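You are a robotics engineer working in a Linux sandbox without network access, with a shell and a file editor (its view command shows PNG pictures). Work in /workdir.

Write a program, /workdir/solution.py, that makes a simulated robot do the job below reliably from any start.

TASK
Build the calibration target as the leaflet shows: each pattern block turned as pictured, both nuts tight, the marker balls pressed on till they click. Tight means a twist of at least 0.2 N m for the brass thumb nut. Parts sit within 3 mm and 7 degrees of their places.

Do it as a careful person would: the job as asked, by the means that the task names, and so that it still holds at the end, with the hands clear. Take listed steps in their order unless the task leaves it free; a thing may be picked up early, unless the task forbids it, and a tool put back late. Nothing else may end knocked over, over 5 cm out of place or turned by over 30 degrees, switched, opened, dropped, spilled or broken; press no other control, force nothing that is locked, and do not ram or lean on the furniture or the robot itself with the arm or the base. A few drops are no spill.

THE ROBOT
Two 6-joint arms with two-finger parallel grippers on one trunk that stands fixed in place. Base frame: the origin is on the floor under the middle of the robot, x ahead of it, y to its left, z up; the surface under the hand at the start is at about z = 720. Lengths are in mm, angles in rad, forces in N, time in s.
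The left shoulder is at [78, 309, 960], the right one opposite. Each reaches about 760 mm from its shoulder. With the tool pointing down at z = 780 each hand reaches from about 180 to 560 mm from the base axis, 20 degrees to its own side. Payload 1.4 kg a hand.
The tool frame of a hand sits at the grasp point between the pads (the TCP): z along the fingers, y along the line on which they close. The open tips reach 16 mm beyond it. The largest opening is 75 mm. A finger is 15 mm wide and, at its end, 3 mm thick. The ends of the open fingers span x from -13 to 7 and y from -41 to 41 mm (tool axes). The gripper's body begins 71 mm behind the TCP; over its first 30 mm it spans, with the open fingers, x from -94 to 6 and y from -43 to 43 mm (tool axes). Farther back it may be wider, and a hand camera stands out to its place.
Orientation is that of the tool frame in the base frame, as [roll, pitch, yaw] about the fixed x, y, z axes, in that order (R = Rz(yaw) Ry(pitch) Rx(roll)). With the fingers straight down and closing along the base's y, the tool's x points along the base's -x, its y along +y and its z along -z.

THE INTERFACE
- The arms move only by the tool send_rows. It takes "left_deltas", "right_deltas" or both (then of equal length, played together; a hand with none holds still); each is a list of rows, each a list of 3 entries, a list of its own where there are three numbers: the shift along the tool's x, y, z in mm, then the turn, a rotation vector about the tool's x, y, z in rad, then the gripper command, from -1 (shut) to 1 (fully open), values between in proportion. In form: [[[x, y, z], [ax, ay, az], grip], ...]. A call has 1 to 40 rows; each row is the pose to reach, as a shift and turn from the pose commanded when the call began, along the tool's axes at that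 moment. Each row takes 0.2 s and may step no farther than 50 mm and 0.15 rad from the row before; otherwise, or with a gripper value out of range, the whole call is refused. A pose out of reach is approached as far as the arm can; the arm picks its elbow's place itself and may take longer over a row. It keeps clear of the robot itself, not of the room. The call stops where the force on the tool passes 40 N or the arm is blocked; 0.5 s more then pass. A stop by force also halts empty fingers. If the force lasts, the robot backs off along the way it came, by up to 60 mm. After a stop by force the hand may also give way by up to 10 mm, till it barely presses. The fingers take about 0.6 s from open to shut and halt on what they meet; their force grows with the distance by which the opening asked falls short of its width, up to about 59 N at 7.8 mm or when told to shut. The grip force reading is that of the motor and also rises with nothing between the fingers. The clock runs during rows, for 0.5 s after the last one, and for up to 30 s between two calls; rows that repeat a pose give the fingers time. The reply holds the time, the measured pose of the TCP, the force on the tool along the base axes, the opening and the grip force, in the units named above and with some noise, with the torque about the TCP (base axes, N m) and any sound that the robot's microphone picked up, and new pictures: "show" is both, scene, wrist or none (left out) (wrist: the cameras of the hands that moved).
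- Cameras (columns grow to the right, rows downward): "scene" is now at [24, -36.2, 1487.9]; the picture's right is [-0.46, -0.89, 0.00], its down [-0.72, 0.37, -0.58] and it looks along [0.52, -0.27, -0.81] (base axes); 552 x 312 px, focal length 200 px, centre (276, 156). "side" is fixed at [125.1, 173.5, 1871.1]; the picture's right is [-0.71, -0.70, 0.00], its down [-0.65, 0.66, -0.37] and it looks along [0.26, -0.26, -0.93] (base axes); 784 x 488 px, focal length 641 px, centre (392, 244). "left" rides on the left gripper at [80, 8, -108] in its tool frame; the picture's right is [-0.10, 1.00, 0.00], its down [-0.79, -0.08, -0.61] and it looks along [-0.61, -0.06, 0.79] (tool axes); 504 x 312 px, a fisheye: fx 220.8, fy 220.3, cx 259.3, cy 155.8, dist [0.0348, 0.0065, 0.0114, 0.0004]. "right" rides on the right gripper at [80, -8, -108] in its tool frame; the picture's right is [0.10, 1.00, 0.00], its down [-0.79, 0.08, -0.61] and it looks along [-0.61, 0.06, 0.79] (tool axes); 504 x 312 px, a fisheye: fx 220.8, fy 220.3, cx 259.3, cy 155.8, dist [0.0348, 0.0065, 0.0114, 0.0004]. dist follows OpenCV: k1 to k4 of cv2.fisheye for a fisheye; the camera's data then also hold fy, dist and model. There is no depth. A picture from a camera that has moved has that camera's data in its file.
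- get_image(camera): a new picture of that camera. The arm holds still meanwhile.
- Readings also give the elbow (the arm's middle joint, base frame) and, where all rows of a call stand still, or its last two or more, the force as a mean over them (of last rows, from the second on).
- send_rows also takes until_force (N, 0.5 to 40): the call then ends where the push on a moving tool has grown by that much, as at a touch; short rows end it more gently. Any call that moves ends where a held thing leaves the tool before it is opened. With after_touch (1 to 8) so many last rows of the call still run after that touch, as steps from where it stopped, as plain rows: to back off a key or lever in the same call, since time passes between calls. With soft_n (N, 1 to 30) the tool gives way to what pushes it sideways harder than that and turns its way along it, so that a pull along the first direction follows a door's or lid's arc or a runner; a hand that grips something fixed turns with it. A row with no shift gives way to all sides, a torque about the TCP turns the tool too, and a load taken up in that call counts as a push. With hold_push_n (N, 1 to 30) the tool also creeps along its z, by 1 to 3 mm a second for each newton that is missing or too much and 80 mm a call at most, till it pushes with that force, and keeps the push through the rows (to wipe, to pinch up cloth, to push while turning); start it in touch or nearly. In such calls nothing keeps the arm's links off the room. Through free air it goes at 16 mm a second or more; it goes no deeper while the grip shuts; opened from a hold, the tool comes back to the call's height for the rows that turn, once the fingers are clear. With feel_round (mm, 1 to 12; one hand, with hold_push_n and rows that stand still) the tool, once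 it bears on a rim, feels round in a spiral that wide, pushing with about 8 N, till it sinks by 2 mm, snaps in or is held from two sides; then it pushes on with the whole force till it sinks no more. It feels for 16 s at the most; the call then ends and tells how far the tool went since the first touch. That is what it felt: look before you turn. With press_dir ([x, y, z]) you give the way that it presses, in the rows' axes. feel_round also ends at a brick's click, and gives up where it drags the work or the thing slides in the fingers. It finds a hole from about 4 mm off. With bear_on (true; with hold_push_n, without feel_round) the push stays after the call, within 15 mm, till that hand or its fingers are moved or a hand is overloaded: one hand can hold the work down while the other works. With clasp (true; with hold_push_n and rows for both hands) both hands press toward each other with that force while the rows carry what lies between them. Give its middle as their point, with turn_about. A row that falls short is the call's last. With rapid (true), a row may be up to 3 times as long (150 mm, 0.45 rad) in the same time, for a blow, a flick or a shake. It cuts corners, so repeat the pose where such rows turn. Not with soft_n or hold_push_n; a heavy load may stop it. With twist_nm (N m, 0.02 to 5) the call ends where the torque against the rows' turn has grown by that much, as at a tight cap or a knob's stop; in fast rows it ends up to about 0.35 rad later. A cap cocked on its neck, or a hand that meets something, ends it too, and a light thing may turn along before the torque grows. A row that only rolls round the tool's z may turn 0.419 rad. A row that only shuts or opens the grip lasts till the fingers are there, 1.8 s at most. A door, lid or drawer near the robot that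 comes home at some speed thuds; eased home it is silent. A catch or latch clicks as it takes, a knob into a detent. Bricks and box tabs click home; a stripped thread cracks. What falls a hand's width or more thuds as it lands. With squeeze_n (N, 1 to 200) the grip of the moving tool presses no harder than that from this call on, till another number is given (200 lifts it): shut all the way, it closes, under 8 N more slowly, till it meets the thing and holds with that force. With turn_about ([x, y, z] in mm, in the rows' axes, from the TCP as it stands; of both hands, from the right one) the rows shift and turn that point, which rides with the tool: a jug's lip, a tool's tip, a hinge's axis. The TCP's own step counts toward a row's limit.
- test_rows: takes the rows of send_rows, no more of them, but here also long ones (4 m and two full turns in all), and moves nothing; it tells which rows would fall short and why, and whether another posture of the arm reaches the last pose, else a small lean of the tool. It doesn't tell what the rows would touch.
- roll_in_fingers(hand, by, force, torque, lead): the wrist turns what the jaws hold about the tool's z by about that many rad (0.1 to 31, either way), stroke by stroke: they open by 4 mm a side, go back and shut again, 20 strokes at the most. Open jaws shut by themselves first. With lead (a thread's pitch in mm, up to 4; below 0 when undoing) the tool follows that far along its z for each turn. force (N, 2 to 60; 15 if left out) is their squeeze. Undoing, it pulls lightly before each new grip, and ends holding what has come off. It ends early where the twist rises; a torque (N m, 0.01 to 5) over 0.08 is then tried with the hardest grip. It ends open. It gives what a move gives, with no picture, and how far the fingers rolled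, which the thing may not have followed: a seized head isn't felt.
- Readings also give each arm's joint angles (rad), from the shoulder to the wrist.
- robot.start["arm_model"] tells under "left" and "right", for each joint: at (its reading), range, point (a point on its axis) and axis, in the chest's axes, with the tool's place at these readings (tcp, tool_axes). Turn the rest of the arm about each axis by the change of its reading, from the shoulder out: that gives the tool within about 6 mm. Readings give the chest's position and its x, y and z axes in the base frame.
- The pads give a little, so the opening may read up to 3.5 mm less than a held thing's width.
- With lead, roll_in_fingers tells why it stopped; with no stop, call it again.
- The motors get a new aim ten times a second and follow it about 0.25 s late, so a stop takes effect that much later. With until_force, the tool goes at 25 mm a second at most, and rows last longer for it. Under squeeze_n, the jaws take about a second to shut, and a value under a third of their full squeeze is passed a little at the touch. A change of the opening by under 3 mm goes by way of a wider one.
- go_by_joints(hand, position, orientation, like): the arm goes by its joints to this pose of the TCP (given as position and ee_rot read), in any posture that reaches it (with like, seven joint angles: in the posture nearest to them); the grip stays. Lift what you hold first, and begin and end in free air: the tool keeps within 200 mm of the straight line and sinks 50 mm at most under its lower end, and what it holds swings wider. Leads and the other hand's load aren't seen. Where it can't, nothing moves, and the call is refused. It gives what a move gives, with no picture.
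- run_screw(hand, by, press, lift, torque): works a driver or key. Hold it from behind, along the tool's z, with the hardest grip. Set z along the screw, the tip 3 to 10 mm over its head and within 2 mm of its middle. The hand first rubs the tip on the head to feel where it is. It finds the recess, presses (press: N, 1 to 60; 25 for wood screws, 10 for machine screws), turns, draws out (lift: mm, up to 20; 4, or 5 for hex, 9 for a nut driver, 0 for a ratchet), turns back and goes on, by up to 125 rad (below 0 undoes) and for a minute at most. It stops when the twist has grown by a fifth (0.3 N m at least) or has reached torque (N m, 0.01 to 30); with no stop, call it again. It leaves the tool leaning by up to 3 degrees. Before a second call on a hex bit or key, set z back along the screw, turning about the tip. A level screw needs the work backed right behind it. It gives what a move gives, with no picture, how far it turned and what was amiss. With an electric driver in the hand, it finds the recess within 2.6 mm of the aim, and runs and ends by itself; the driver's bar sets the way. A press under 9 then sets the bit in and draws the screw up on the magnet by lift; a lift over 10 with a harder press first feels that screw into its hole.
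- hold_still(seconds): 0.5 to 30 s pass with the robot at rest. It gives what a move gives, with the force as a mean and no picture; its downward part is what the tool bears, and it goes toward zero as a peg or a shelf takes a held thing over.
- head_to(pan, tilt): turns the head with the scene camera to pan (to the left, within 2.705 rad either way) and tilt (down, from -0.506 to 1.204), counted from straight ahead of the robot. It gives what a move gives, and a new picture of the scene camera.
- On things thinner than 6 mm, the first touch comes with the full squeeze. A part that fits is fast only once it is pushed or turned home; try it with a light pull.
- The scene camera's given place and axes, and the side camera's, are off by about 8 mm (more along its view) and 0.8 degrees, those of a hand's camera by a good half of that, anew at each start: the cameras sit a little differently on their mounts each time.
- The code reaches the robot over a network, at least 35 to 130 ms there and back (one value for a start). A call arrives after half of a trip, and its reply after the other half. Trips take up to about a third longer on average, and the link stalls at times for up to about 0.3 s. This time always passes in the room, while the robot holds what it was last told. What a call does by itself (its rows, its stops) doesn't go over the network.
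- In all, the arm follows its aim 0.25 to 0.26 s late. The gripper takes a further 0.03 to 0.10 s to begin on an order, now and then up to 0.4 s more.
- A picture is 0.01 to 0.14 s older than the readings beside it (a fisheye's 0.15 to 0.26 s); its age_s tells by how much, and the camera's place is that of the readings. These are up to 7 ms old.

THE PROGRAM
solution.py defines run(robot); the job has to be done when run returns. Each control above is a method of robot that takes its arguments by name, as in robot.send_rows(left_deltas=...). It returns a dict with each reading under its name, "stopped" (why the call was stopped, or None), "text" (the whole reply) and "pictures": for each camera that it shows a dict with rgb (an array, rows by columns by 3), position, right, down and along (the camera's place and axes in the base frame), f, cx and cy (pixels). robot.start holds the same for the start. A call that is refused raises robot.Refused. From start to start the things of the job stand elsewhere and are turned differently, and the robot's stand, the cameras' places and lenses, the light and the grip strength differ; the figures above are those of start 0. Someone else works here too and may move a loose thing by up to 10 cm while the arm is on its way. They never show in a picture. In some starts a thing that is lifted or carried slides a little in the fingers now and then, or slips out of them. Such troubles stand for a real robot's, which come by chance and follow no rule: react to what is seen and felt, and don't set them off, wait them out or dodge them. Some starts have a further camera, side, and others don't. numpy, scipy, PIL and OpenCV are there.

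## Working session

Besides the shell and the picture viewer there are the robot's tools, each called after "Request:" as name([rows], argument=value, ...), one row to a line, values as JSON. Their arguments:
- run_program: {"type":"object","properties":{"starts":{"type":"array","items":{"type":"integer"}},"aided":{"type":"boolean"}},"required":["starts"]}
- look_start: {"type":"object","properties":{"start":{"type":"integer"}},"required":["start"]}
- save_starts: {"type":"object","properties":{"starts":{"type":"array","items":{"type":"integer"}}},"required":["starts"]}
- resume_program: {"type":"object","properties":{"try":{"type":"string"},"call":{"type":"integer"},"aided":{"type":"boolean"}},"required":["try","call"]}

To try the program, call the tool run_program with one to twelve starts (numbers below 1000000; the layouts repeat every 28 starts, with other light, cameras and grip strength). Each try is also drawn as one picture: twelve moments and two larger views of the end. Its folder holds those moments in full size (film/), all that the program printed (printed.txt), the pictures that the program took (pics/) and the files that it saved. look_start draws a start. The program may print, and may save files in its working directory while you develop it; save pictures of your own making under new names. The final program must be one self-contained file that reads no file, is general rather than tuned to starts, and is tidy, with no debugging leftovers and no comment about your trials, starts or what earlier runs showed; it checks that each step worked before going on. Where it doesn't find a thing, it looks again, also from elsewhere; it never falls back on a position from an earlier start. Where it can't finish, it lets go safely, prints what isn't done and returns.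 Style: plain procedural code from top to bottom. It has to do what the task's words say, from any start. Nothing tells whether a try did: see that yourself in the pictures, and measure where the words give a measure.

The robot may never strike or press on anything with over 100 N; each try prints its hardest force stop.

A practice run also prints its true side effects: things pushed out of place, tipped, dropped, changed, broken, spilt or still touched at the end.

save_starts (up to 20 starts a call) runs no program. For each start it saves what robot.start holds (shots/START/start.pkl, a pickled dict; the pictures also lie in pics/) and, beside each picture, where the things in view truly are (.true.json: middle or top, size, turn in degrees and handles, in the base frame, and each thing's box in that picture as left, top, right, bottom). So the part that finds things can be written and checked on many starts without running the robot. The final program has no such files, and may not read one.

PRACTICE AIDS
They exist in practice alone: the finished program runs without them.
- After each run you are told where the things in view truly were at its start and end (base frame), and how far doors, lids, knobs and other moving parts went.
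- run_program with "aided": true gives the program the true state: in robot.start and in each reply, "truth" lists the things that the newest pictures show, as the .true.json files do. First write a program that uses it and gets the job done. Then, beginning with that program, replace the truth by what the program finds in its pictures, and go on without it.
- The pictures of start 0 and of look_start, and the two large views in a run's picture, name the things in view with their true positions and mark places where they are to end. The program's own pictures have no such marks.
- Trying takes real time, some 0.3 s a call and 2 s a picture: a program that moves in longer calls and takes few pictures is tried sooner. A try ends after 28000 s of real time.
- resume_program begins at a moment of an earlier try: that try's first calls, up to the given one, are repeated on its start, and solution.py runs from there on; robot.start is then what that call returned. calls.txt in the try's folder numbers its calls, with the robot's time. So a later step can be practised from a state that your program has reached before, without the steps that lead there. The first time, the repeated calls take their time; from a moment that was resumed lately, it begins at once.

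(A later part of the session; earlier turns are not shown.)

```bash
cd /workdir && cat src/d_vis.py src/e_arm.py
```

```text
# ---------------------------------------------------------------- fitting shapes to pictures

def project(view, P):
    """Pixels of points that are given in the camera's frame."""
    x, y, z = P[..., 0], P[..., 1], P[..., 2]
    if view.dist is None:
        s = 1 / np.maximum(z, 1e-3)
    else:
        r = np.maximum(np.hypot(x, y), 1e-9)
        a = np.minimum(np.arctan2(r, z), 1.5)
        k, b = view.dist, a * a
        s = a * (1 + b * (k[0] + b * (k[1] + b * (k[2] + b * k[3])))) / r
    return view.centre + view.focal * np.stack([x * s, y * s], -1)


def rays(view, uv):
    """Unit rays through pixels, in the camera's frame."""
    flat = (np.asarray(uv, float) - view.centre) / view.focal
    r = np.maximum(norm(flat), 1e-9)
    if view.dist is None:
        a = np.arctan(r)
    else:
        g = np.linspace(0, 1.5, 600)
        a = np.interp(r, g * np.polyval(np.r_[view.dist[::-1], 1], g * g), g)
    return np.concatenate([flat * (np.sin(a) / r)[..., None], np.cos(a)[..., None]], -1)


def sample(image, uv):
    flat = uv.reshape(-1, 2).astype(np.float32)
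    n = len(flat)
    flat = np.concatenate([flat, np.zeros((-n % 512 + 512, 2), np.float32)]).reshape(-1, 512, 2)
    out = cv2.remap(image, flat, None, cv2.INTER_LINEAR, borderMode=cv2.BORDER_REPLICATE)
    return out.reshape((-1,) + image.shape[2:])[:n].reshape(uv.shape[:-1] + image.shape[2:])


def make_view(picture):
    """A picture with its colours balanced on the grey table, and the mask of its usable pixels."""
    axes = Rotation.from_matrix(np.array([picture["right"], picture["down"], picture["along"]]).T)
    view = Record(pose=pose(axes.as_matrix(), picture["position"]), dist=picture.get("dist"), fingers=[], unhidden=None,
                  centre=np.array([picture["cx"], picture["cy"]]) - 0.5,
                  focal=np.array([picture["f"], picture.get("fy", picture["f"])]))
    rgb = np.asarray(picture["rgb"], np.float32)
    rows, columns = np.indices(rgb.shape[:2])
    free = (rows > 2) & (rows < rgb.shape[0] - 3) & (columns > 2) & (columns < rgb.shape[1] - 3)
    if view.dist is not None:
        across, down = (columns - view.centre[0]) / view.focal[0], (rows - view.centre[1]) / view.focal[1]
        free &= (np.hypot(across, down) < 1.18) & ((down < 0.21) | (np.abs(across) > 0.78))
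    view.free = free.astype(np.float32)
    spots = np.array(list(product(range(280, 660, 10), range(-450, 460, 10), [TABLE])))
    uv = project(view, apply(inv(view.pose), spots))
    greys = sample(rgb, uv[sample(view.free, uv) > 0.99])
    greys = greys if len(greys) > 50 else rgb[free]
    greys = greys[greys.sum(1) > 0.55 * np.percentile(greys.sum(1), 75)]
    view.image = cv2.GaussianBlur(rgb * (PALETTE[0] / np.median(greys, 0)).astype(np.float32), (0, 0), 0.6)
    return view


def fingers_in(view):
    return [(view.pose @ T, shapes) for T, shapes in view.fingers]


def visible_edges(view, T, shapes, others):
    """The edge points of a body that show in a view: places, image normals and the colours on both sides."""
    local = inv(view.pose) @ T
    eye = inv(local)[:3, 3]
    P, tangent = (np.concatenate(a) for a in zip(*[shape_edges(part, eye, view.focal[0]) for part in shapes]))
    uv = project(view, apply(local, P))
    keep = sample(view.free, uv) > 0.99
    P, tangent, uv = P[keep], tangent[keep], uv[keep]
    along = project(view, apply(local, P + 0.05 * tangent)) - uv
    normal = along[:, ::-1] * [1, -1] / np.maximum(norm(along), 1e-9)[:, None]
    probes = rays(view, (uv + np.array([-1.6, -0.15, 0.15, 1.6])[:, None, None] * normal).reshape(-1, 2))
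    depth, colour, owner = (a.reshape(4, -1) for a in cast(view.pose, [(T, shapes)] + others + fingers_in(view), probes))
    keep = (colour[0] == colour[1]) & (colour[2] == colour[3]) & (colour[1] != colour[2]) \
        & (colour[1:3].max(0, initial=0) > 1) & (depth[1:3].min(0, initial=np.inf) > norm(P - eye) - 3)
    return Record(P=P[keep], normal=normal[keep], behind=colour[1, keep], ahead=colour[2, keep],
                  outward=1.0 * (owner[1, keep] == 0) - (owner[2, keep] == 0))


def find_edges(view, uv, edges, reach):
    """Offset along each normal to the best matching colour step, and how far that step can be trusted."""
    t = np.arange(-reach - 1.0, reach + 1.01, 0.5)
    profile = sample(view.image, uv[:, None] + t[:, None] * edges.normal[:, None])
    change = PALETTE[edges.ahead] - PALETTE[edges.behind]
    axis = change - 0.75 * change.mean(1, keepdims=True)
    level = np.einsum("ntc,nc->nt", profile, axis / np.sum(axis * change, 1, keepdims=True))
    slope = level[:, 4:] - level[:, :-4] + level[:, 3:-1] - level[:, 1:-3]
    t = t[2:-2]
    peak = (slope[:, 1:-1] >= slope[:, :-2]) & (slope[:, 1:-1] > slope[:, 2:])
    score = np.where(peak, slope[:, 1:-1], 0) * (1 - 0.5 * (t[1:-1] / reach) ** 2)
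    k, n = score.argmax(1) + 1, np.arange(len(uv))
    a, b, c = slope[n, k - 1], slope[n, k], slope[n, k + 1]
    offset = t[k] + 0.25 * np.clip((a - c) / np.minimum(a - 2 * b + c, -1e-9), -1, 1)
    return offset, np.where(score.max(1) > 0, np.clip((b - 0.15) / 0.35, 0, 1), 0)


def measure_edges(view, T, shapes, others, reach):
    """For each edge point: its motion in the picture per twist of the body, its offset there and the trust in that."""
    edges = visible_edges(view, T, shapes, others)
    if not len(edges.P):
        return np.zeros((0, 7)), np.zeros(0), np.zeros(0)
    local = inv(view.pose) @ T
    Q = apply(local, edges.P)
    uv = project(view, Q)
    g = np.stack([np.sum((project(view, Q + 0.01 * local[:3, k]) - uv) * edges.normal, 1) for k in range(3)], 1) / 0.01
    return (np.c_[g, np.cross(edges.P, g), edges.outward],) + find_edges(view, uv, edges, reach)


def fit_body(views, prior, shapes, others, spread, reaches=(8, 5, 3, 2, 2), start=None):
    """Fits a body's pose to the edges in the views; spread is the prior pose's covariance, in the body's frame."""
    T, stiff = prior if start is None else start, block_diag(np.linalg.inv(spread), 1 / 0.4 ** 2)
    for reach in reaches:
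        J, offset, trust = (np.concatenate(a) for a in zip(*[measure_edges(v, T, shapes, others, reach) for v in views]))
        if len(J) < 6:
            return Record(pose=T, info=np.zeros((6, 6)), share=0.0, count=0, swell=0)
        back, step = np.r_[untwist(inv(T) @ prior), 0], np.zeros(7)
        for scale in (reach, reach / 2, reach / 3, reach / 4):
            weight = trust / (1 + ((offset - J @ step) / scale) ** 2) ** 2 / (0.3 * reach) ** 2
            info = J.T @ (J * weight[:, None])
            step = np.linalg.solve(info + stiff, J.T @ (weight * offset) + stiff @ back)
        T = T @ twist(step[:6])
    good = (trust > 0.3) & (np.abs(offset - J @ step) < 0.8)
    return Record(pose=T, info=info[:6, :6], share=good.mean(), count=int(good.sum()), swell=step[6])


def likely_starts(view, T, shapes, others, span, count):
    """Poses, up to span pixels from T in the picture, at which the body's edges match best."""
    edges = visible_edges(view, T, shapes, others)
    if len(edges.P) < 6:
        return [T]
    some = slice(None, None, len(edges.P) // 300 + 1)
    change = (PALETTE[edges.ahead] - PALETTE[edges.behind])[some]
    axis = change - 0.75 * change.mean(1, keepdims=True)
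    axis /= np.sum(axis * change, 1, keepdims=True)
    soft = cv2.GaussianBlur(view.image, (0, 0), 1.3)
    Q, normal = apply(inv(view.pose) @ T, edges.P[some]), edges.normal[some]
    across = np.cross(Y, Q.mean(0))
    down = np.cross(Q.mean(0), across)
    steps = np.arange(-(span // 3), span // 3 + 1) * 3 / view.focal[0]
    turns = Rotation.from_rotvec([a * across / norm(across) + b * down / norm(down)
                                  for a, b in product(steps, steps)]).as_matrix()
    uv = project(view, Q @ turns.transpose(0, 2, 1))
    rise = np.sum((sample(soft, uv + 2 * normal) - sample(soft, uv - 2 * normal)) * axis, -1)
    score = np.clip(rise, -0.5, 0.5).mean(1).reshape(len(steps), -1).astype(np.float32)
    peaks = np.flatnonzero(score >= cv2.dilate(score, np.ones((3, 3))))
    best = peaks[np.argsort(-score.ravel()[peaks])[:count]]
    return [view.pose @ pose(turns[k]) @ inv(view.pose) @ T for k in best]


# ---------------------------------------------------------------- where the hands truly are

CAMERA_MOUNT = {"left": [80.2, 7.73, -107.3, -0.4965, -0.547, 1.6014],
                "right": [79.47, -8.01, -106.97, -0.5337, -0.4834, 1.4151]}
ARM_ERRORS = [0.015, 0.02, 0.03, 0.05, 0.05, 0.05, 0.02, 0.02, 0.03, 2, 2, 2, 0.01, 0.01, 0.01]
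SLOT = {"left": slice(0, 15), "right": slice(15, 30), "plate": slice(30, 33), "rack": slice(33, 36)}
ARM_BOARD = box("black", 0, 0, 850, 895, 360, 850)
JOINT_PLAY = np.array([0.004, 0.001, 0.001, 0.002, 0.003, 0.003])
JOINT_LAG = np.array([0.003, 0.012, 0.0, 0.0, 0.0, 0.0])
JOINT_STIFFNESS = np.array([80e3, 80e3, 80e3, 10e3, 10e3, 10e3])


def true_pose(hand, q, errors):
    """The tool's pose at joint readings q, given the joints' offsets, their sag and the tool's own offset."""
    e = errors[SLOT[hand]]
    wrist = np.sin(q[1] + q[2] + q[3])
    elbow = np.sin(q[1] + q[2] - FOREARM_BEND) + 0.3 * wrist
    sag = np.r_[0, e[6:9] * [(elbow + 1.6 * np.sin(q[1])) / 2, elbow, wrist], 0, 0]
    return forward(hand, q + e[:6] + sag) @ twist(e[9:])


def joints_for(arm, T):
    """The joint readings at which the tool truly is at T."""
    goal = backward(arm.name, T)
    q = goal.copy()
    if room_to_move(goal) > 0:
        for _ in range(2):
            q += goal - backward(arm.name, true_pose(arm.name, q, job.errors))
    return q


def place_of(thing):
    return thing.local if thing.on is None else place_of(thing.on) @ thing.local


def put(thing, T, on=None):
    """Notes that a thing is at T and moves with what it is on."""
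    thing.on, thing.local = on, T if on is None else inv(place_of(on)) @ T


def take_readings(reply):
    job.reply = reply
    for arm in job.arms.values():
        R = Rotation.from_euler("xyz", reply[arm.name + "_ee_rot"]).as_matrix()
        arm.joints = backward(arm.name, pose(R, reply[arm.name + "_position"]))
        arm.local = true_pose(arm.name, arm.joints, job.errors)
        arm.gap = reply[arm.name + "_finger_gap"]


def set_up(robot):
    job.robot, job.things, job.keep_off = robot, [], [(np.eye(4), [ARM_BOARD])]
    job.errors, job.doubt = np.zeros(36), np.diag(np.r_[ARM_ERRORS, ARM_ERRORS, np.zeros(6)] ** 2)
    job.arms = {hand: Record(name=hand, on=None, mount=twist(CAMERA_MOUNT[hand]), opening=75.0,
                             load=None, parked=False, lead=np.zeros(6)) for hand in SIDE}
    take_readings(robot.start)
    for arm in job.arms.values():
        arm.command = forward(arm.name, arm.joints)


# ---------------------------------------------------------------- moving

def between(A, B, share):
    turn = untwist(inv(A) @ B)
    return A @ twist(turn * share)


def send(arm, postures, **options):
    """Plays joint postures as rows of a fifth of a second; too long a step is split up."""
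    poses, last = [], arm.command
    for q in postures:
        T = forward(arm.name, q)
        step = untwist(inv(last) @ T)
        n = int(max(norm(step[:3]) / 48, norm(step[3:]) / 0.14)) + 1
        poses += [between(last, T, (k + 1) / n) for k in range(n)]
        last = T
    for first in range(0, len(poses), 40):
        steps = [untwist(inv(arm.command) @ T) for T in poses[first:first + 40]]
        rows = [[v[:3].tolist(), v[3:].tolist(), arm.opening / 37.5 - 1] for v in steps]
        take_readings(job.robot.send_rows(**{arm.name + "_deltas": rows}, **options))
        arm.command = poses[first:first + 40][-1]
        if job.reply["stopped"]:
            arm.command = forward(arm.name, arm.joints)
            return False
    return True


def follow(arm, postures, rest=3, **options):
    """Runs through postures, leading each joint by the angle that its friction holds it back."""
    rows, anchor = [], arm.joints.copy()
    for q in postures:
        moved = np.abs(q - anchor) > 0.0007
        arm.lead = np.where(moved, np.sign(q - anchor), arm.lead)
        anchor = np.where(moved, q, anchor)
        rows.append(q + arm.lead * JOINT_LAG)
    return send(arm, rows + rows[-1:] * rest, **options)


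def line(arm, A, B, step):
    way = untwist(inv(A) @ B)
    n = int(max(norm(way[:3]), 300 * norm(way[3:])) / step) + 1
    return [joints_for(arm, between(A, B, (k + 1) / n)) for k in range(n)]


def glide(arm, T, step=10.0, rest=3, **options):
    return follow(arm, line(arm, arm.local, T, step), rest, **options)


def nudge(arm, T):
    """A small move that keeps the command's present lead over the joints."""
    start, change = backward(arm.name, arm.command), joints_for(arm, T) - arm.joints
    n = int(norm((T - arm.local)[:3, 3]) / 2) + 1
    return send(arm, [start + change * min(k / n, 1) for k in range(1, n + 4)])


def set_fingers(arm, opening, **options):
    arm.opening = float(np.clip(opening, 0, 75))
    return send(arm, [backward(arm.name, arm.command)], **options)
```

```bash
cd /workdir && cat src/f_see.py src/g_find.py
```

```text
# ---------------------------------------------------------------- looking

def look(arm):
    view = make_view(job.robot.get_image(camera=arm.name)["pictures"][arm.name])
    view.arm, view.joints, view.gap = arm, arm.joints, arm.gap
    return locate(view)


def locate(view):
    """Gives a hand's view its pose, as the arm's errors are now estimated."""
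    view.pose = true_pose(view.arm.name, view.joints, job.errors) @ view.arm.mount
    view.fingers = finger_bodies(inv(view.arm.mount), view.gap)
    return view


def bodies_but(*left_out):
    return [(place_of(t), t.shapes) for t in job.things
            if t.local is not None and not any(t is other for other in left_out)]


def calibrate_mount(arm, views):
    """Finds the camera's place on the hand from the outlines of the open fingers."""
    shapes = [part for side in FINGERS for part in moved_shapes(FINGERS[side], Y * side * arm.gap / 2)]
    nominal = twist(CAMERA_MOUNT[arm.name])
    views = [Record(**{**vars(view), "pose": nominal, "fingers": []}) for view in views]
    fit = fit_body(views, np.eye(4), shapes, [], np.diag([4, 4, 4, 0.005, 0.005, 0.005]) ** 2, (18, 12, 8, 5, 3, 2, 2))
    arm.mount = inv(fit.pose) @ nominal
    return fit


def sighting(view, thing, errors, play=0.0):
    """The plate's or rack's pose in a camera's frame, as the estimated errors have it."""
    camera = true_pose(view.arm.name, view.joints + play, errors) @ view.arm.mount
    return inv(camera) @ on_table(*errors[SLOT[thing.kind]])


def sighting_doubt(view, thing, seen):
    """A sighting's miss, its Jacobian by the estimated errors, and its covariance from the joints' play."""
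    H = slopes(lambda e: untwist(inv(seen) @ sighting(view, thing, e)), job.errors)
    G = slopes(lambda play: untwist(inv(seen) @ sighting(view, thing, job.errors, play)), np.zeros(6)) * JOINT_PLAY
    return untwist(inv(seen) @ sighting(view, thing, job.errors)), H, G @ G.T + np.diag([0.3] * 3 + [0.001] * 3) ** 2


def loosen(thing, distance, turn):
    """Allows for the plate or rack having moved."""
    slot = SLOT[thing.kind]
    job.doubt[slot, slot] += np.diag([distance, distance, turn]) ** 2


def learn_from(view, thing, fit):
    """Kalman update of the arm's errors and the landmark's place."""
    seen = inv(view.pose) @ fit.pose
    miss, H, noise = sighting_doubt(view, thing, seen)
    total = H @ job.doubt @ H.T + noise + 2 * np.linalg.inv(fit.info + 1e-6 * np.eye(6))
    gain = job.doubt @ H.T @ np.linalg.inv(total)
    job.errors = job.errors - gain @ miss
    job.doubt = job.doubt - gain @ total @ gain.T
    take_readings(job.reply)
    fit.pose = locate(view).pose @ seen


def best_fit(view, prior, shapes, others, spread):
    """Fits a body from as many first guesses as the prior's spread calls for."""
    span = np.sqrt(np.trace(spread[:3, :3])) / norm((prior - view.pose)[:3, 3]) * view.focal[0]
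    starts = likely_starts(view, prior, shapes, others, int(min(span, 60)), 4) if span > 9 else []
    return max((fit_body([view], prior, shapes, others, spread, start=T) for T in [prior] + starts),
               key=lambda fit: fit.count * fit.share)


def see_landmark(view, thing, learn=True):
    """Fits the plate, or the rack with what stands in it, near where it is expected."""
    seen = sighting(view, thing, job.errors)
    _, H, noise = sighting_doubt(view, thing, seen)
    riders = [t for t in job.things if t.on is thing and thing.kind == "rack"]
    shapes = thing.shapes + [part for t in riders for part in moved_shapes(t.shapes, t.local[:3, 3])]
    fit = best_fit(view, locate(view).pose @ seen, shapes, bodies_but(thing, *riders), 4 * (H @ job.doubt @ H.T + noise))
    dbg('   ', thing.kind, '%.2f/%d' % (fit.share, fit.count), show(fit.pose))
    if fit.share < 0.7 or fit.count < 80:
        return False
    if learn:
        learn_from(view, thing, fit)
    put(thing, fit.pose)
    return True


def note_landmark(thing, T, distance, turn):
    job.errors[SLOT[thing.kind]] = [*T[:2, 3], yaw_of(T)]
    loosen(thing, distance, turn)
    put(thing, on_table(*job.errors[SLOT[thing.kind]]))


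def new_thing(kind, colour):
    shapes = {"plate": plate_shapes, "rack": rack_shapes}[kind]() if kind in SLOT else part_shapes(kind, colour)
    job.things.append(Record(kind=kind, colour=colour, shapes=shapes, footprint=cloud(shapes[:1], 12), on=None, local=None))
    return job.things[-1]


STANDING = np.diag([6, 6, 1.5, 0.006, 0.006, 0.12]) ** 2
SEATED = np.diag([1, 1, 0.3, 0.002, 0.002, 0.02]) ** 2
GRIPPED = np.diag([2, 2, 0.3, 0.01, 0.01, 0.05]) ** 2
RESTING = np.diag([0.4, 0.4, 3, 0.03, 0.03, 0.02]) ** 2
HELD = np.diag([1, 1, 1, 0.015, 0.02, 0.015]) ** 2
SLID = np.diag([8, 1.5, 8, 0.03, 0.2, 0.03]) ** 2


def see_part(view, thing, prior, spread):
    fit = best_fit(view, prior, thing.shapes, bodies_but(thing), spread)
    dbg('   ', thing.kind, '%.2f/%d' % (fit.share, fit.count), show(inv(prior) @ fit.pose))
    fit.good = fit.share > 0.5 and fit.count > 12
    return fit
# ---------------------------------------------------------------- searching the table

CELL = 2.0
WHOLE_TABLE = (150, 880, -660, 660)


def hue_and_strength(rgb):
    a, b = rgb[..., 0] - (rgb[..., 1] + rgb[..., 2]) / 2, (rgb[..., 1] - rgb[..., 2]) * 0.866
    return np.arctan2(b, a), np.hypot(a, b) / (rgb.max(-1) + 15)


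def likeness(view, colour):
    """How much each pixel looks like a colour, from 0 to 1."""
    hue, strength = hue_and_strength(view.image)
    own_hue, own_strength = hue_and_strength(np.array(COLOURS[colour], float))
    if own_strength > 0.2:
        like = np.clip(2.5 * strength / own_strength - 0.5, 0, 1) * np.exp(-(wrap(hue - own_hue) / 0.3) ** 4)
    else:
        light = view.image.max(-1)
        around = cv2.medianBlur(np.clip(light[::4, ::4], 0, 255).astype(np.uint8), 17)
        ratio = light / np.clip(cv2.resize(around, light.shape[::-1]), 85, 255)
        like = np.clip((0.8 - ratio) / 0.3 if colour == "black" else (ratio - 1.04) / 0.15, 0, 1)
        like *= np.clip((0.45 - strength) / 0.2, 0, 1)
    return like.astype(np.float32)


def unhidden(view):
    """The mask of a view's usable pixels that the fingers don't hide."""
    if view.unhidden is not None:
        return view.unhidden
    rows, columns = view.free.shape
    grid = np.stack(np.meshgrid(np.arange(0, columns, 4), np.arange(0, rows, 4)), -1) + 1.5
    hidden = cast(view.pose, fingers_in(view), rays(view, grid.reshape(-1, 2)))[1].reshape(grid.shape[:2]) > 1
    view.unhidden = view.free * (1 - cv2.resize(cv2.dilate(hidden.astype(np.float32), np.ones((3, 3))), (columns, rows)))
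    return view.unhidden


def table_map(views, colours, height, area):
    """The colours that the views show at a height over the table, as seen from straight above."""
    cells = np.stack(np.meshgrid(np.arange(*area[:2], CELL), np.arange(*area[2:], CELL), indexing="ij"), -1)
    points = np.dstack([cells, np.full(cells.shape[:2], TABLE + height)])
    total, weights = np.zeros((len(colours),) + cells.shape[:2]), 0.02
    for view in views:
        Q = apply(inv(view.pose), points)
        uv = project(view, Q)
        weight = sample(unhidden(view), uv) * (300 / norm(Q)) ** 3
        total += [weight * sample(likeness(view, colour), uv) for colour in colours]
        weights = weights + weight
    return cells, (total / weights).astype(np.float32)


def stamp(shapes, lying):
    """A body seen from above: its colours, a kernel for each, and the height of what shows."""
    n = int(max(norm(apply(lying, part.centre)[:2]) + part.radius for part in shapes) / CELL) + 5
    span = np.arange(-n, n + 1) * CELL
    ways = np.array(list(product(span, span, [-1e4])))
    depth, colour, _ = cast(shift(Z * 1e4), [(lying, shapes)], ways / norm(ways)[:, None])
    height = 1e4 - np.median(depth[colour > 1])
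    colour = colour.reshape(len(span), -1)
    near = cv2.dilate((colour > 1).astype(np.uint8), cv2.getStructuringElement(cv2.MORPH_ELLIPSE, (11, 11)))
    shown = [k for k in np.unique(colour) if k > 1]
    kernels = [(colour == k) - near * (colour == k).sum() / near.sum() for k in shown]
    return [NAMES[k] for k in shown], [(k / np.sum(k * k)).astype(np.float32) for k in kernels], height


def candidates(views, shapes, yaws, area=WHOLE_TABLE, lying=np.eye(4), blur=1.0):
    """Scores and poses on the table at which the views look like a body, the best first."""
    colours, kernels, height = stamp(shapes, lying)
    cells, maps = table_map(views, colours, height, area)
    maps = [cv2.GaussianBlur(m, (0, 0), blur) for m in maps]
    best, best_yaw = np.zeros_like(maps[0]), np.zeros_like(maps[0])
    for yaw in yaws:
        turn = cv2.getRotationMatrix2D((len(kernels[0]) // 2,) * 2, np.degrees(yaw), 1)
        scores = [cv2.filter2D(m, -1, cv2.warpAffine(k, turn, k.shape), borderType=cv2.BORDER_CONSTANT)
                  for m, k in zip(maps, kernels)]
        score = np.maximum(scores, 0).prod(0) ** (1 / len(scores))
        best_yaw[score > best] = yaw
        best = np.maximum(best, score)
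    peaks = np.argwhere((best >= cv2.dilate(best, np.ones((11, 11)))) & (best > 0.04))
    found = [(best[i, j], on_table(*cells[i, j], best_yaw[i, j]) @ lying) for i, j in peaks]
    return sorted(found, key=lambda entry: -entry[0])




def nearest_views(views, T, count):
    """The nearest of the views that show a place."""
    showing = [view for view in views if sample(unhidden(view), project(view, apply(inv(view.pose), [T[:3, 3]])))[0] > 0.9]
    return sorted(showing, key=lambda view: norm((view.pose - T)[:3, 3]))[:count]


def search(views, thing, area=WHOLE_TABLE):
    """Looks for a part that stands on the table and notes where it is."""
    kind, taken, found = KINDS[thing.kind], relief(bodies_but(thing), 1), []
    yaws = np.arange(0, 2 * np.pi / kind.alike - 0.01, 6 / thing.shapes[0].radius)
    free = [(score, T) for score, T in candidates(views, thing.shapes, yaws, area) if headroom(taken, T, [Z]) > 0]
    for score, T in free[:3]:
        fits = [see_part(view, thing, T, STANDING) for view in nearest_views(views, shift(Z * 12) @ T, 2)]
        if fits and np.mean([fit.share for fit in fits]) > 0.55:
            found.append((score * np.mean([fit.share for fit in fits]), max(fits, key=lambda fit: fit.share).pose))
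    if found:
        put(thing, settled(max(found, key=lambda entry: entry[0])[1]))
    dbg('search', thing.kind, thing.colour, [round(float(a), 2) for a, _ in found], found and show(thing.local))
    return bool(found)
```

```bash
cd /workdir && cat src/h_plan.py src/i_survey.py
```

```text
# ---------------------------------------------------------------- keeping clear

GRID_CORNER, GRID_SIZE = np.array([100, -750]), np.array([850, 1500])


def relief(bodies, margin):
    """Heights of the bodies on a 1 mm grid, each body widened by the margin."""
    heights = np.full(GRID_SIZE, TABLE, np.float32)
    hulls = [apply(T, part.centre + part.corners) for T, shapes in bodies + job.keep_off for part in shapes]
    for corners in sorted(hulls, key=lambda corners: corners[:, 2].max()):
        outline = cv2.convexHull((corners[:, :2] - GRID_CORNER).round().astype(np.int32)[:, ::-1].copy())
        cv2.fillConvexPoly(heights, outline, corners[:, 2].max())
        cv2.polylines(heights, [outline], True, corners[:, 2].max(), 2 * margin)
    return heights


def headroom(heights, T, points):
    """How far the points of a body at T are above a relief at the least."""
    P = apply(T, points)
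    cells = np.clip((P[:, :2] - GRID_CORNER).round().astype(int), 0, GRID_SIZE - 1)
    return (P[:, 2] - heights[cells[:, 0], cells[:, 1]]).min()


def cloud(shapes, step):
    """The shapes' corners, and points about a step apart on the lines between them."""
    points = [part.centre + np.linspace(a, b, int(norm(b - a) / step) + 2)
              for part in shapes for a, b in combinations(part.corners, 2)]
    points = np.concatenate(points)
    return np.r_[corners_of(shapes), points[np.unique((points / step).round(), axis=0, return_index=True)[1]]]


FINGER_CLOUD, HAND_CLOUD = cloud(FINGERS[1], 9), cloud(HAND, 22)


def finger_cloud(opening):
    finger = FINGER_CLOUD + Y * opening / 2
    return np.r_[finger, finger * [1, -1, 1]]


def eased(n):
    return (1 - np.cos(np.pi * np.arange(1, n + 1) / n)) / 2


def reachable_joints(arm, T):
    return np.clip(joints_for(arm, T), JOINT_LOW + 0.04, JOINT_HIGH - 0.04)


def climb(arm, T, start, end):
    """Postures for a straight move between two heights above T."""
    n = int(abs(end - start) / 9) + 2 if abs(end - start) > 1 else 0
    return [reachable_joints(arm, shift(Z * (start + (end - start) * s)) @ T) for s in eased(n)]


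def route(arm, goal):
    """Postures that lead up, across and down to the goal, as low as the things in between allow."""
    start, heights = arm.local, relief(bodies_but(arm.load), 18)
    points = np.r_[finger_cloud(max(arm.gap, arm.opening)), HAND_CLOUD]
    if arm.load:
        points = np.r_[points, apply(arm.load.local, cloud(arm.load.shapes, 12))]
    for level in np.arange(min(start[2, 3], goal[2, 3], 1000), 1001, 8):
        up, down = max(level - start[2, 3], 0), max(level - goal[2, 3], 0)
        A, B = shift(Z * up) @ start, shift(Z * down) @ goal
        a, b = reachable_joints(arm, A), reachable_joints(arm, B)
        n = int(max(norm((B - A)[:3, 3]) / 24, np.abs(b - a).max() / 0.08)) + 3
        across = [a + (b - a) * s for s in eased(n)]
        if all(headroom(heights, true_pose(arm.name, q, job.errors), points) > 16 for q in [a] + across):
            break
    return climb(arm, start, 0, up) + across + climb(arm, goal, down, 0)


def travel(arm, goal):
    for other in job.arms.values():
        if other is not arm:
            park(other)
    arm.parked = False
    if not follow(arm, route(arm, goal), rest=4):
        raise Setback(f"the {arm.name} arm was stopped: {job.reply['stopped']}")


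def lookout(arm, reach, height, inward, turn, tilt):
    """A tool pose given from the arm's shoulder; angles count toward the other arm."""
    s = -SIDE[arm.name]
    return tool_pose(shoulder(arm.name) + rz(s * inward) @ [reach, 0, height - 960], s * (inward + turn), tilt)


def park(arm):
    if not arm.parked:
        arm.parked = follow(arm, route(arm, lookout(arm, 255, 950, -0.1, 0.3, 0.1)))


# ---------------------------------------------------------------- choosing grips

TILTS = (0.0, 0.15, 0.3, 0.45, 0.6, 0.72, 0.82, 0.9)
PAD = 10.0


def grip_heights(thing):
    if thing.kind == "post":
        return sorted({max(SHAFT[thing.colour] - 45, 43), SHAFT[thing.colour] - 12})
    return [{"bar": 11.5, "nut": 13.0, "block": 19.5, "level": 17.0, "ball": 18.0}[thing.kind]]


def strain(arm, T):
    """A cost that grows toward the ends of the arm's range."""
    room = room_to_move(joints_for(arm, T))
    return 0.004 / room ** 2 if room > 0.055 else np.inf


def surroundings(*left_out):
    return {margin: relief(bodies_but(*left_out), margin) for margin in (2, 7, 15)}


def crowding(around, T, fingers):
    """A cost for the hand being near other things."""
    if headroom(around[2], T, fingers) < 0.5 or headroom(around[7], T, HAND_CLOUD) < 4:
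        return np.inf
    return 0.15 * (headroom(around[7], T, fingers) < 0.5) + 0.15 * (headroom(around[15], T, HAND_CLOUD) < 14)


def grips(thing, T, around, play):
    """The ways to hold a thing that is at T, with the jaws opened by play: (cost, tool pose) for each kind of hold."""
    kind, ways = KINDS[thing.kind], {}
    fingers = finger_cloud(kind.width + play)
    for arm, height, tilt, side in product(job.arms.values(), grip_heights(thing), TILTS, range(kind.sides)):
        tool = T @ tool_pose(Z * height, 2 * np.pi * side / kind.sides, tilt) @ shift(-Z * PAD)
        askew = wrap(np.arctan2(-tool[0, 1], tool[1, 1]) - bearing(arm.name, T[:3, 3]))
        cost = (tilt - 0.2) ** 2 + 0.04 * askew ** 2 + 0.002 * height
        hold = arm.name, height, tilt, side % (kind.sides // kind.alike)
        if abs(askew) < 2.2 and cost < ways.get(hold, [np.inf])[0]:
            cost += strain(arm, tool)
            cost += crowding(around, tool, fingers) if cost < np.inf else 0
            if cost < ways.get(hold, [np.inf])[0]:
                ways[hold] = cost, tool
    return ways


def best_move(here, there):
    """The cheapest hold that works at both ends."""
    moves = [Record(cost=here[hold][0] + 1.5 * there[hold][0], arm=job.arms[hold[0]], pick=here[hold][1], drop=there[hold][1])
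             for hold in here if hold in there]
    return min(moves, key=lambda move: move.cost, default=Record(cost=np.inf))


def free_spots(thing, reserved):
    """Poses with room round them on the part of the table that the kit covers, the handiest first."""
    heights, points, now = relief(bodies_but(thing) + reserved, 26), thing.footprint, place_of(thing)[:3, 3]
    spots = np.array(list(product(range(270, 560, 25), np.arange(*job.kit_span, 25), [TABLE])))
    reach = np.min([norm((spots - shoulder(hand))[:, :2]) for hand in SIDE], 0)
    yaws = np.arange(0, 2 * np.pi / KINDS[thing.kind].alike - 0.01, np.pi / 6)
    for x, y, _ in spots[np.argsort(norm(spots - now) + 2 * np.abs(reach - 360))]:
        poses = [on_table(x, y, yaw) for yaw in yaws]
        yield from (T for T in poses if headroom(heights, T, points) > -0.5 and on_known_table(apply(T, points)))


def on_known_table(P):
    return P[:, 0].min() > 230 and job.kit_span[0] < P[:, 1].min() and P[:, 1].max() < job.kit_span[1]


def plan_set_down(thing, here, there, around, reserved=()):
    """A move to a free spot from which the thing's seat is reached well."""
    best = Record(cost=np.inf)
    for n, T in enumerate(free_spots(thing, list(reserved))):
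        ways = grips(thing, T, around, 16)
        move = best_move(here, ways)
        move.cost += min(best_move(ways, there).cost, 5) + 0.001 * norm((T - place_of(thing))[:3, 3])
        if move.cost < best.cost:
            best, move.goal = move, Record(on=None, local=T)
        if n * KINDS[thing.kind].sides > (300 if best.cost < 5 else 2400):
            break
    return best


def plan_move(thing, seat):
    """The move that takes a thing to its seat, or else to a spot where it can be gripped anew."""
    around = surroundings(thing)
    here, there = grips(thing, place_of(thing), around, 16), grips(thing, place_of(seat), around, 8)
    move = best_move(here, there)
    move.goal = seat
    gain = move.cost - 1.5 * min((cost for cost, _ in there.values()), default=0)
    if gain > 1.0 and thing.on is not job.rack:
        detour = plan_set_down(thing, here, there, around)
        if detour.cost < move.cost + 1.0:
            move = detour
    if move.cost == np.inf:
        raise Setback(f"no way to grip the {thing.kind}")
    return move


# ---------------------------------------------------------------- choosing where to work

def swept(A, B):
    """The ground that the plate covers on its way from A to B, as a body."""
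    corners = corners_of(job.plate.shapes[:1])
    return np.eye(4), [solid("plate", np.r_[apply(A, corners), apply(B, corners)])]


def loose_parts():
    return [t for t in job.things if t.kind in KINDS and t.on is None and t.local is not None]


def gap_to(body, thing):
    """Roughly, the distance over the table between a convex body and a thing."""
    part = body[1][0]
    walls = part.planes[np.abs(part.planes[:, 2]) < 0.1]
    P = apply(inv(body[0]) @ place_of(thing), thing.footprint) - part.centre
    return (P @ walls[:, :3].T + walls[:, 3]).max(1).min()


def reach_of(hand, T):
    return norm((T[:3, 3] - shoulder(hand))[:2])


def share_out(seats, plate_pose):
    """Gives each seat a part so that one arm reaches both as easily as can be; returns the cost."""
    parts = [t for t in job.things if t.kind in KINDS]
    costs = np.full((len(seats), len(parts)), 1e6)
    for (i, seat), (j, part) in product(enumerate(seats), enumerate(parts)):
        if (seat.kind, seat.colour) == (part.kind, part.colour):
            ends = [plate_pose @ seat.local] + ([place_of(part)] if part.local is not None else [])
            costs[i, j] = min(sum(np.exp((reach_of(hand, T) - 620) / 45) for T in ends) for hand in SIDE)
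    rows, columns = linear_sum_assignment(costs)
    for i, j in zip(rows, columns):
        seats[i].part = parts[j]
    return costs[rows, columns].sum()


def work_place(seats):
    """Where the plate should lie so that the arms reach all seats and can turn the nuts from straight above."""
    now, options = settled(place_of(job.plate)), []
    for x, y in product(range(385, 500, 15), range(-180, 181, 15)):
        T = on_table(x, y, yaw_of(now))
        cost = sum(np.exp((min(reach_of(hand, T @ shift([*stud, 0])) for hand in SIDE) - 435) / 15) for stud in STUDS)
        if cost < 20:
            way = swept(now, T)
            cost += share_out(seats, T) + 0.7 * sum(gap_to(way, part) < 22 for part in loose_parts())
            cost += 0.5 * max(min(gap_to(swept(now, now), job.rack), 20) - gap_to(way, job.rack), 0)
            cost += 0.04 * max(50 - gap_to(swept(T, T), job.rack), 0) + 0.004 * norm((T - now)[:3, 3])
            options.append((cost, T))
    T = min(options, key=lambda option: option[0])[1]
    share_out(seats, T)
    return T


def widest_stroke(seat):
    """The arm that can turn a nut farthest in one go, and the headings from which and to which it turns."""
    around, fingers, best = surroundings(seat.part), finger_cloud(42), (None, 0, 0)
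    for arm in job.arms.values():
        first = None
        for heading in bearing(arm.name, place_of(seat)[:3, 3]) + np.arange(1.8, -1.81, -0.1):
            T = nut_grip(seat, heading, 5)
            free = room_to_move(joints_for(arm, T)) > 0.08 and crowding(around, T, fingers) == 0
            first = (heading if first is None else first) if free else None
            if free and first - heading > best[1] - best[2]:
                best = arm, first, heading
    return best


def nut_grip(seat, heading, height):
    """The upright tool with its fingertips so high above the nut's seat."""
    return tool_pose(place_of(seat)[:3, 3] + Z * height, heading, 0) @ shift([1.5, 0, -17])


# ---------------------------------------------------------------- finding the kit

TOUR = [(220, 940, -0.1, 0, 0), (420, 910, -0.1, 0, 0.15), (430, 900, 0.2, 0.9, 0.15), (540, 900, 0.4, 0.8, 0.5),
        (520, 900, 0.5, 0, 0.5), (510, 900, 0.6, -0.9, 0.4), (400, 900, 0.5, 0, 0.1), (280, 910, 0.7, 0, 0)]
SECOND_TOUR = [(240, 920, 0.5, 0.7, -0.1), (400, 920, 0.7, 0, 0.15), (500, 920, 0.2, -0.2, 0.4),
               (480, 920, -0.15, 0.3, 0.3), (330, 920, -0.2, 0, 0)]


def tour(stations):
    """Views from both hands at a row of lookouts."""
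    views = []
    for arm, station in product(job.arms.values(), stations):
        travel(arm, lookout(arm, *station))
        views.append(look(arm))
    return views


def head_view(pan, tilt):
    for arm in job.arms.values():
        park(arm)
    return make_view(job.robot.head_to(pan=pan, tilt=tilt)["pictures"]["scene"])


def find_landmark(thing, overviews, views):
    """Picks out the plate or rack in the overviews and confirms it in the hands' views, which calibrates the arms."""
    before = job.errors.copy(), job.doubt.copy()
    for _, T in candidates(overviews, thing.shapes, np.radians(range(-90, 90, 5)))[:3]:
        note_landmark(thing, T, *((12, 0.03) if thing is job.plate else (20, 0.06)))
        order = sorted(views, key=lambda view: -len(visible_edges(locate(view), T, thing.shapes, []).P))[:12]
        missed = [view for view in order if not see_landmark(view, thing)]
        missed = [view for view in missed if not see_landmark(view, thing)]
        if len(order) - len(missed) >= (8 if thing is job.plate else 3):
            note_landmark(thing, on_table(*job.errors[SLOT[thing.kind]]), 0, 0)
            return True
        job.errors, job.doubt, thing.local = before[0].copy(), before[1].copy(), None
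    return False


def read_rack(views):
    """Notes the balls in the rack and which post stands in which holder."""
    slots = [place_of(job.rack) @ shift([0, k * RACK_PITCH, RACK_TOP]) for k in range(-2, 3)]
    posts = [new_thing("post", colour) for colour, _, _ in SOCKETS]
    match = np.zeros((len(slots), len(posts)))
    for (i, slot), (j, post) in product(enumerate(slots), enumerate(posts)):
        T = slot @ shift(X * RACK_ROW)
        match[i, j] = sum(see_part(view, post, T, SEATED).share for view in nearest_views(views, T @ shift(Z * 40), 4))
    dbg('rack', (match * 10).round().tolist())
    for i, j in zip(*linear_sum_assignment(-match)):
        put(posts[j], slots[i] @ shift(X * RACK_ROW), job.rack)
        put(new_thing("ball", "pearl"), slots[i] @ shift(-X * RACK_ROW), job.rack)


def find_kit():
    """Finds the plate, the rack and the loose parts."""
    overview, views = head_view(0.0, 1.05), tour(TOUR)
    for arm in job.arms.values():
        calibrate_mount(arm, [view for view in views if view.arm is arm][1:7:2])
    job.plate, job.rack = new_thing("plate", "plate"), new_thing("rack", "wood")
    for thing in (job.plate, job.rack):
        if not (find_landmark(thing, [overview], views) or find_landmark(thing, [head_view(0.3, 0.85)], views)
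                or find_landmark(thing, views, views)):
            raise Setback(f"the {thing.kind} isn't to be found")
    job.keep_off.append((place_of(job.plate), LEAFLET))
    views = [locate(view) for view in views]
    read_rack(views)
    seats = [seat for seat in leaflet_steps() if seat.kind not in ("post", "ball")]
    seats.sort(key=lambda seat: (["bar", "block", "level", "nut"].index(seat.kind), seat.colour == "white"))
    missing = [thing for thing in [new_thing(seat.kind, seat.colour) for seat in seats] if not search(views, thing)]
    if missing:
        views = tour(SECOND_TOUR)
        for thing in missing:
            search(views, thing)
    covered = np.concatenate([apply(T, corners_of(shapes)) for T, shapes in bodies_but()])
    job.kit_span = covered[:, 1].min(), covered[:, 1].max()


def find_again(thing):
    """Looks over the whole table for a part that has gone."""
    if not any(search(tour(stations), thing) for stations in (SECOND_TOUR, TOUR)):
        raise Setback(f"the {thing.colour} {thing.kind} isn't to be found")
```

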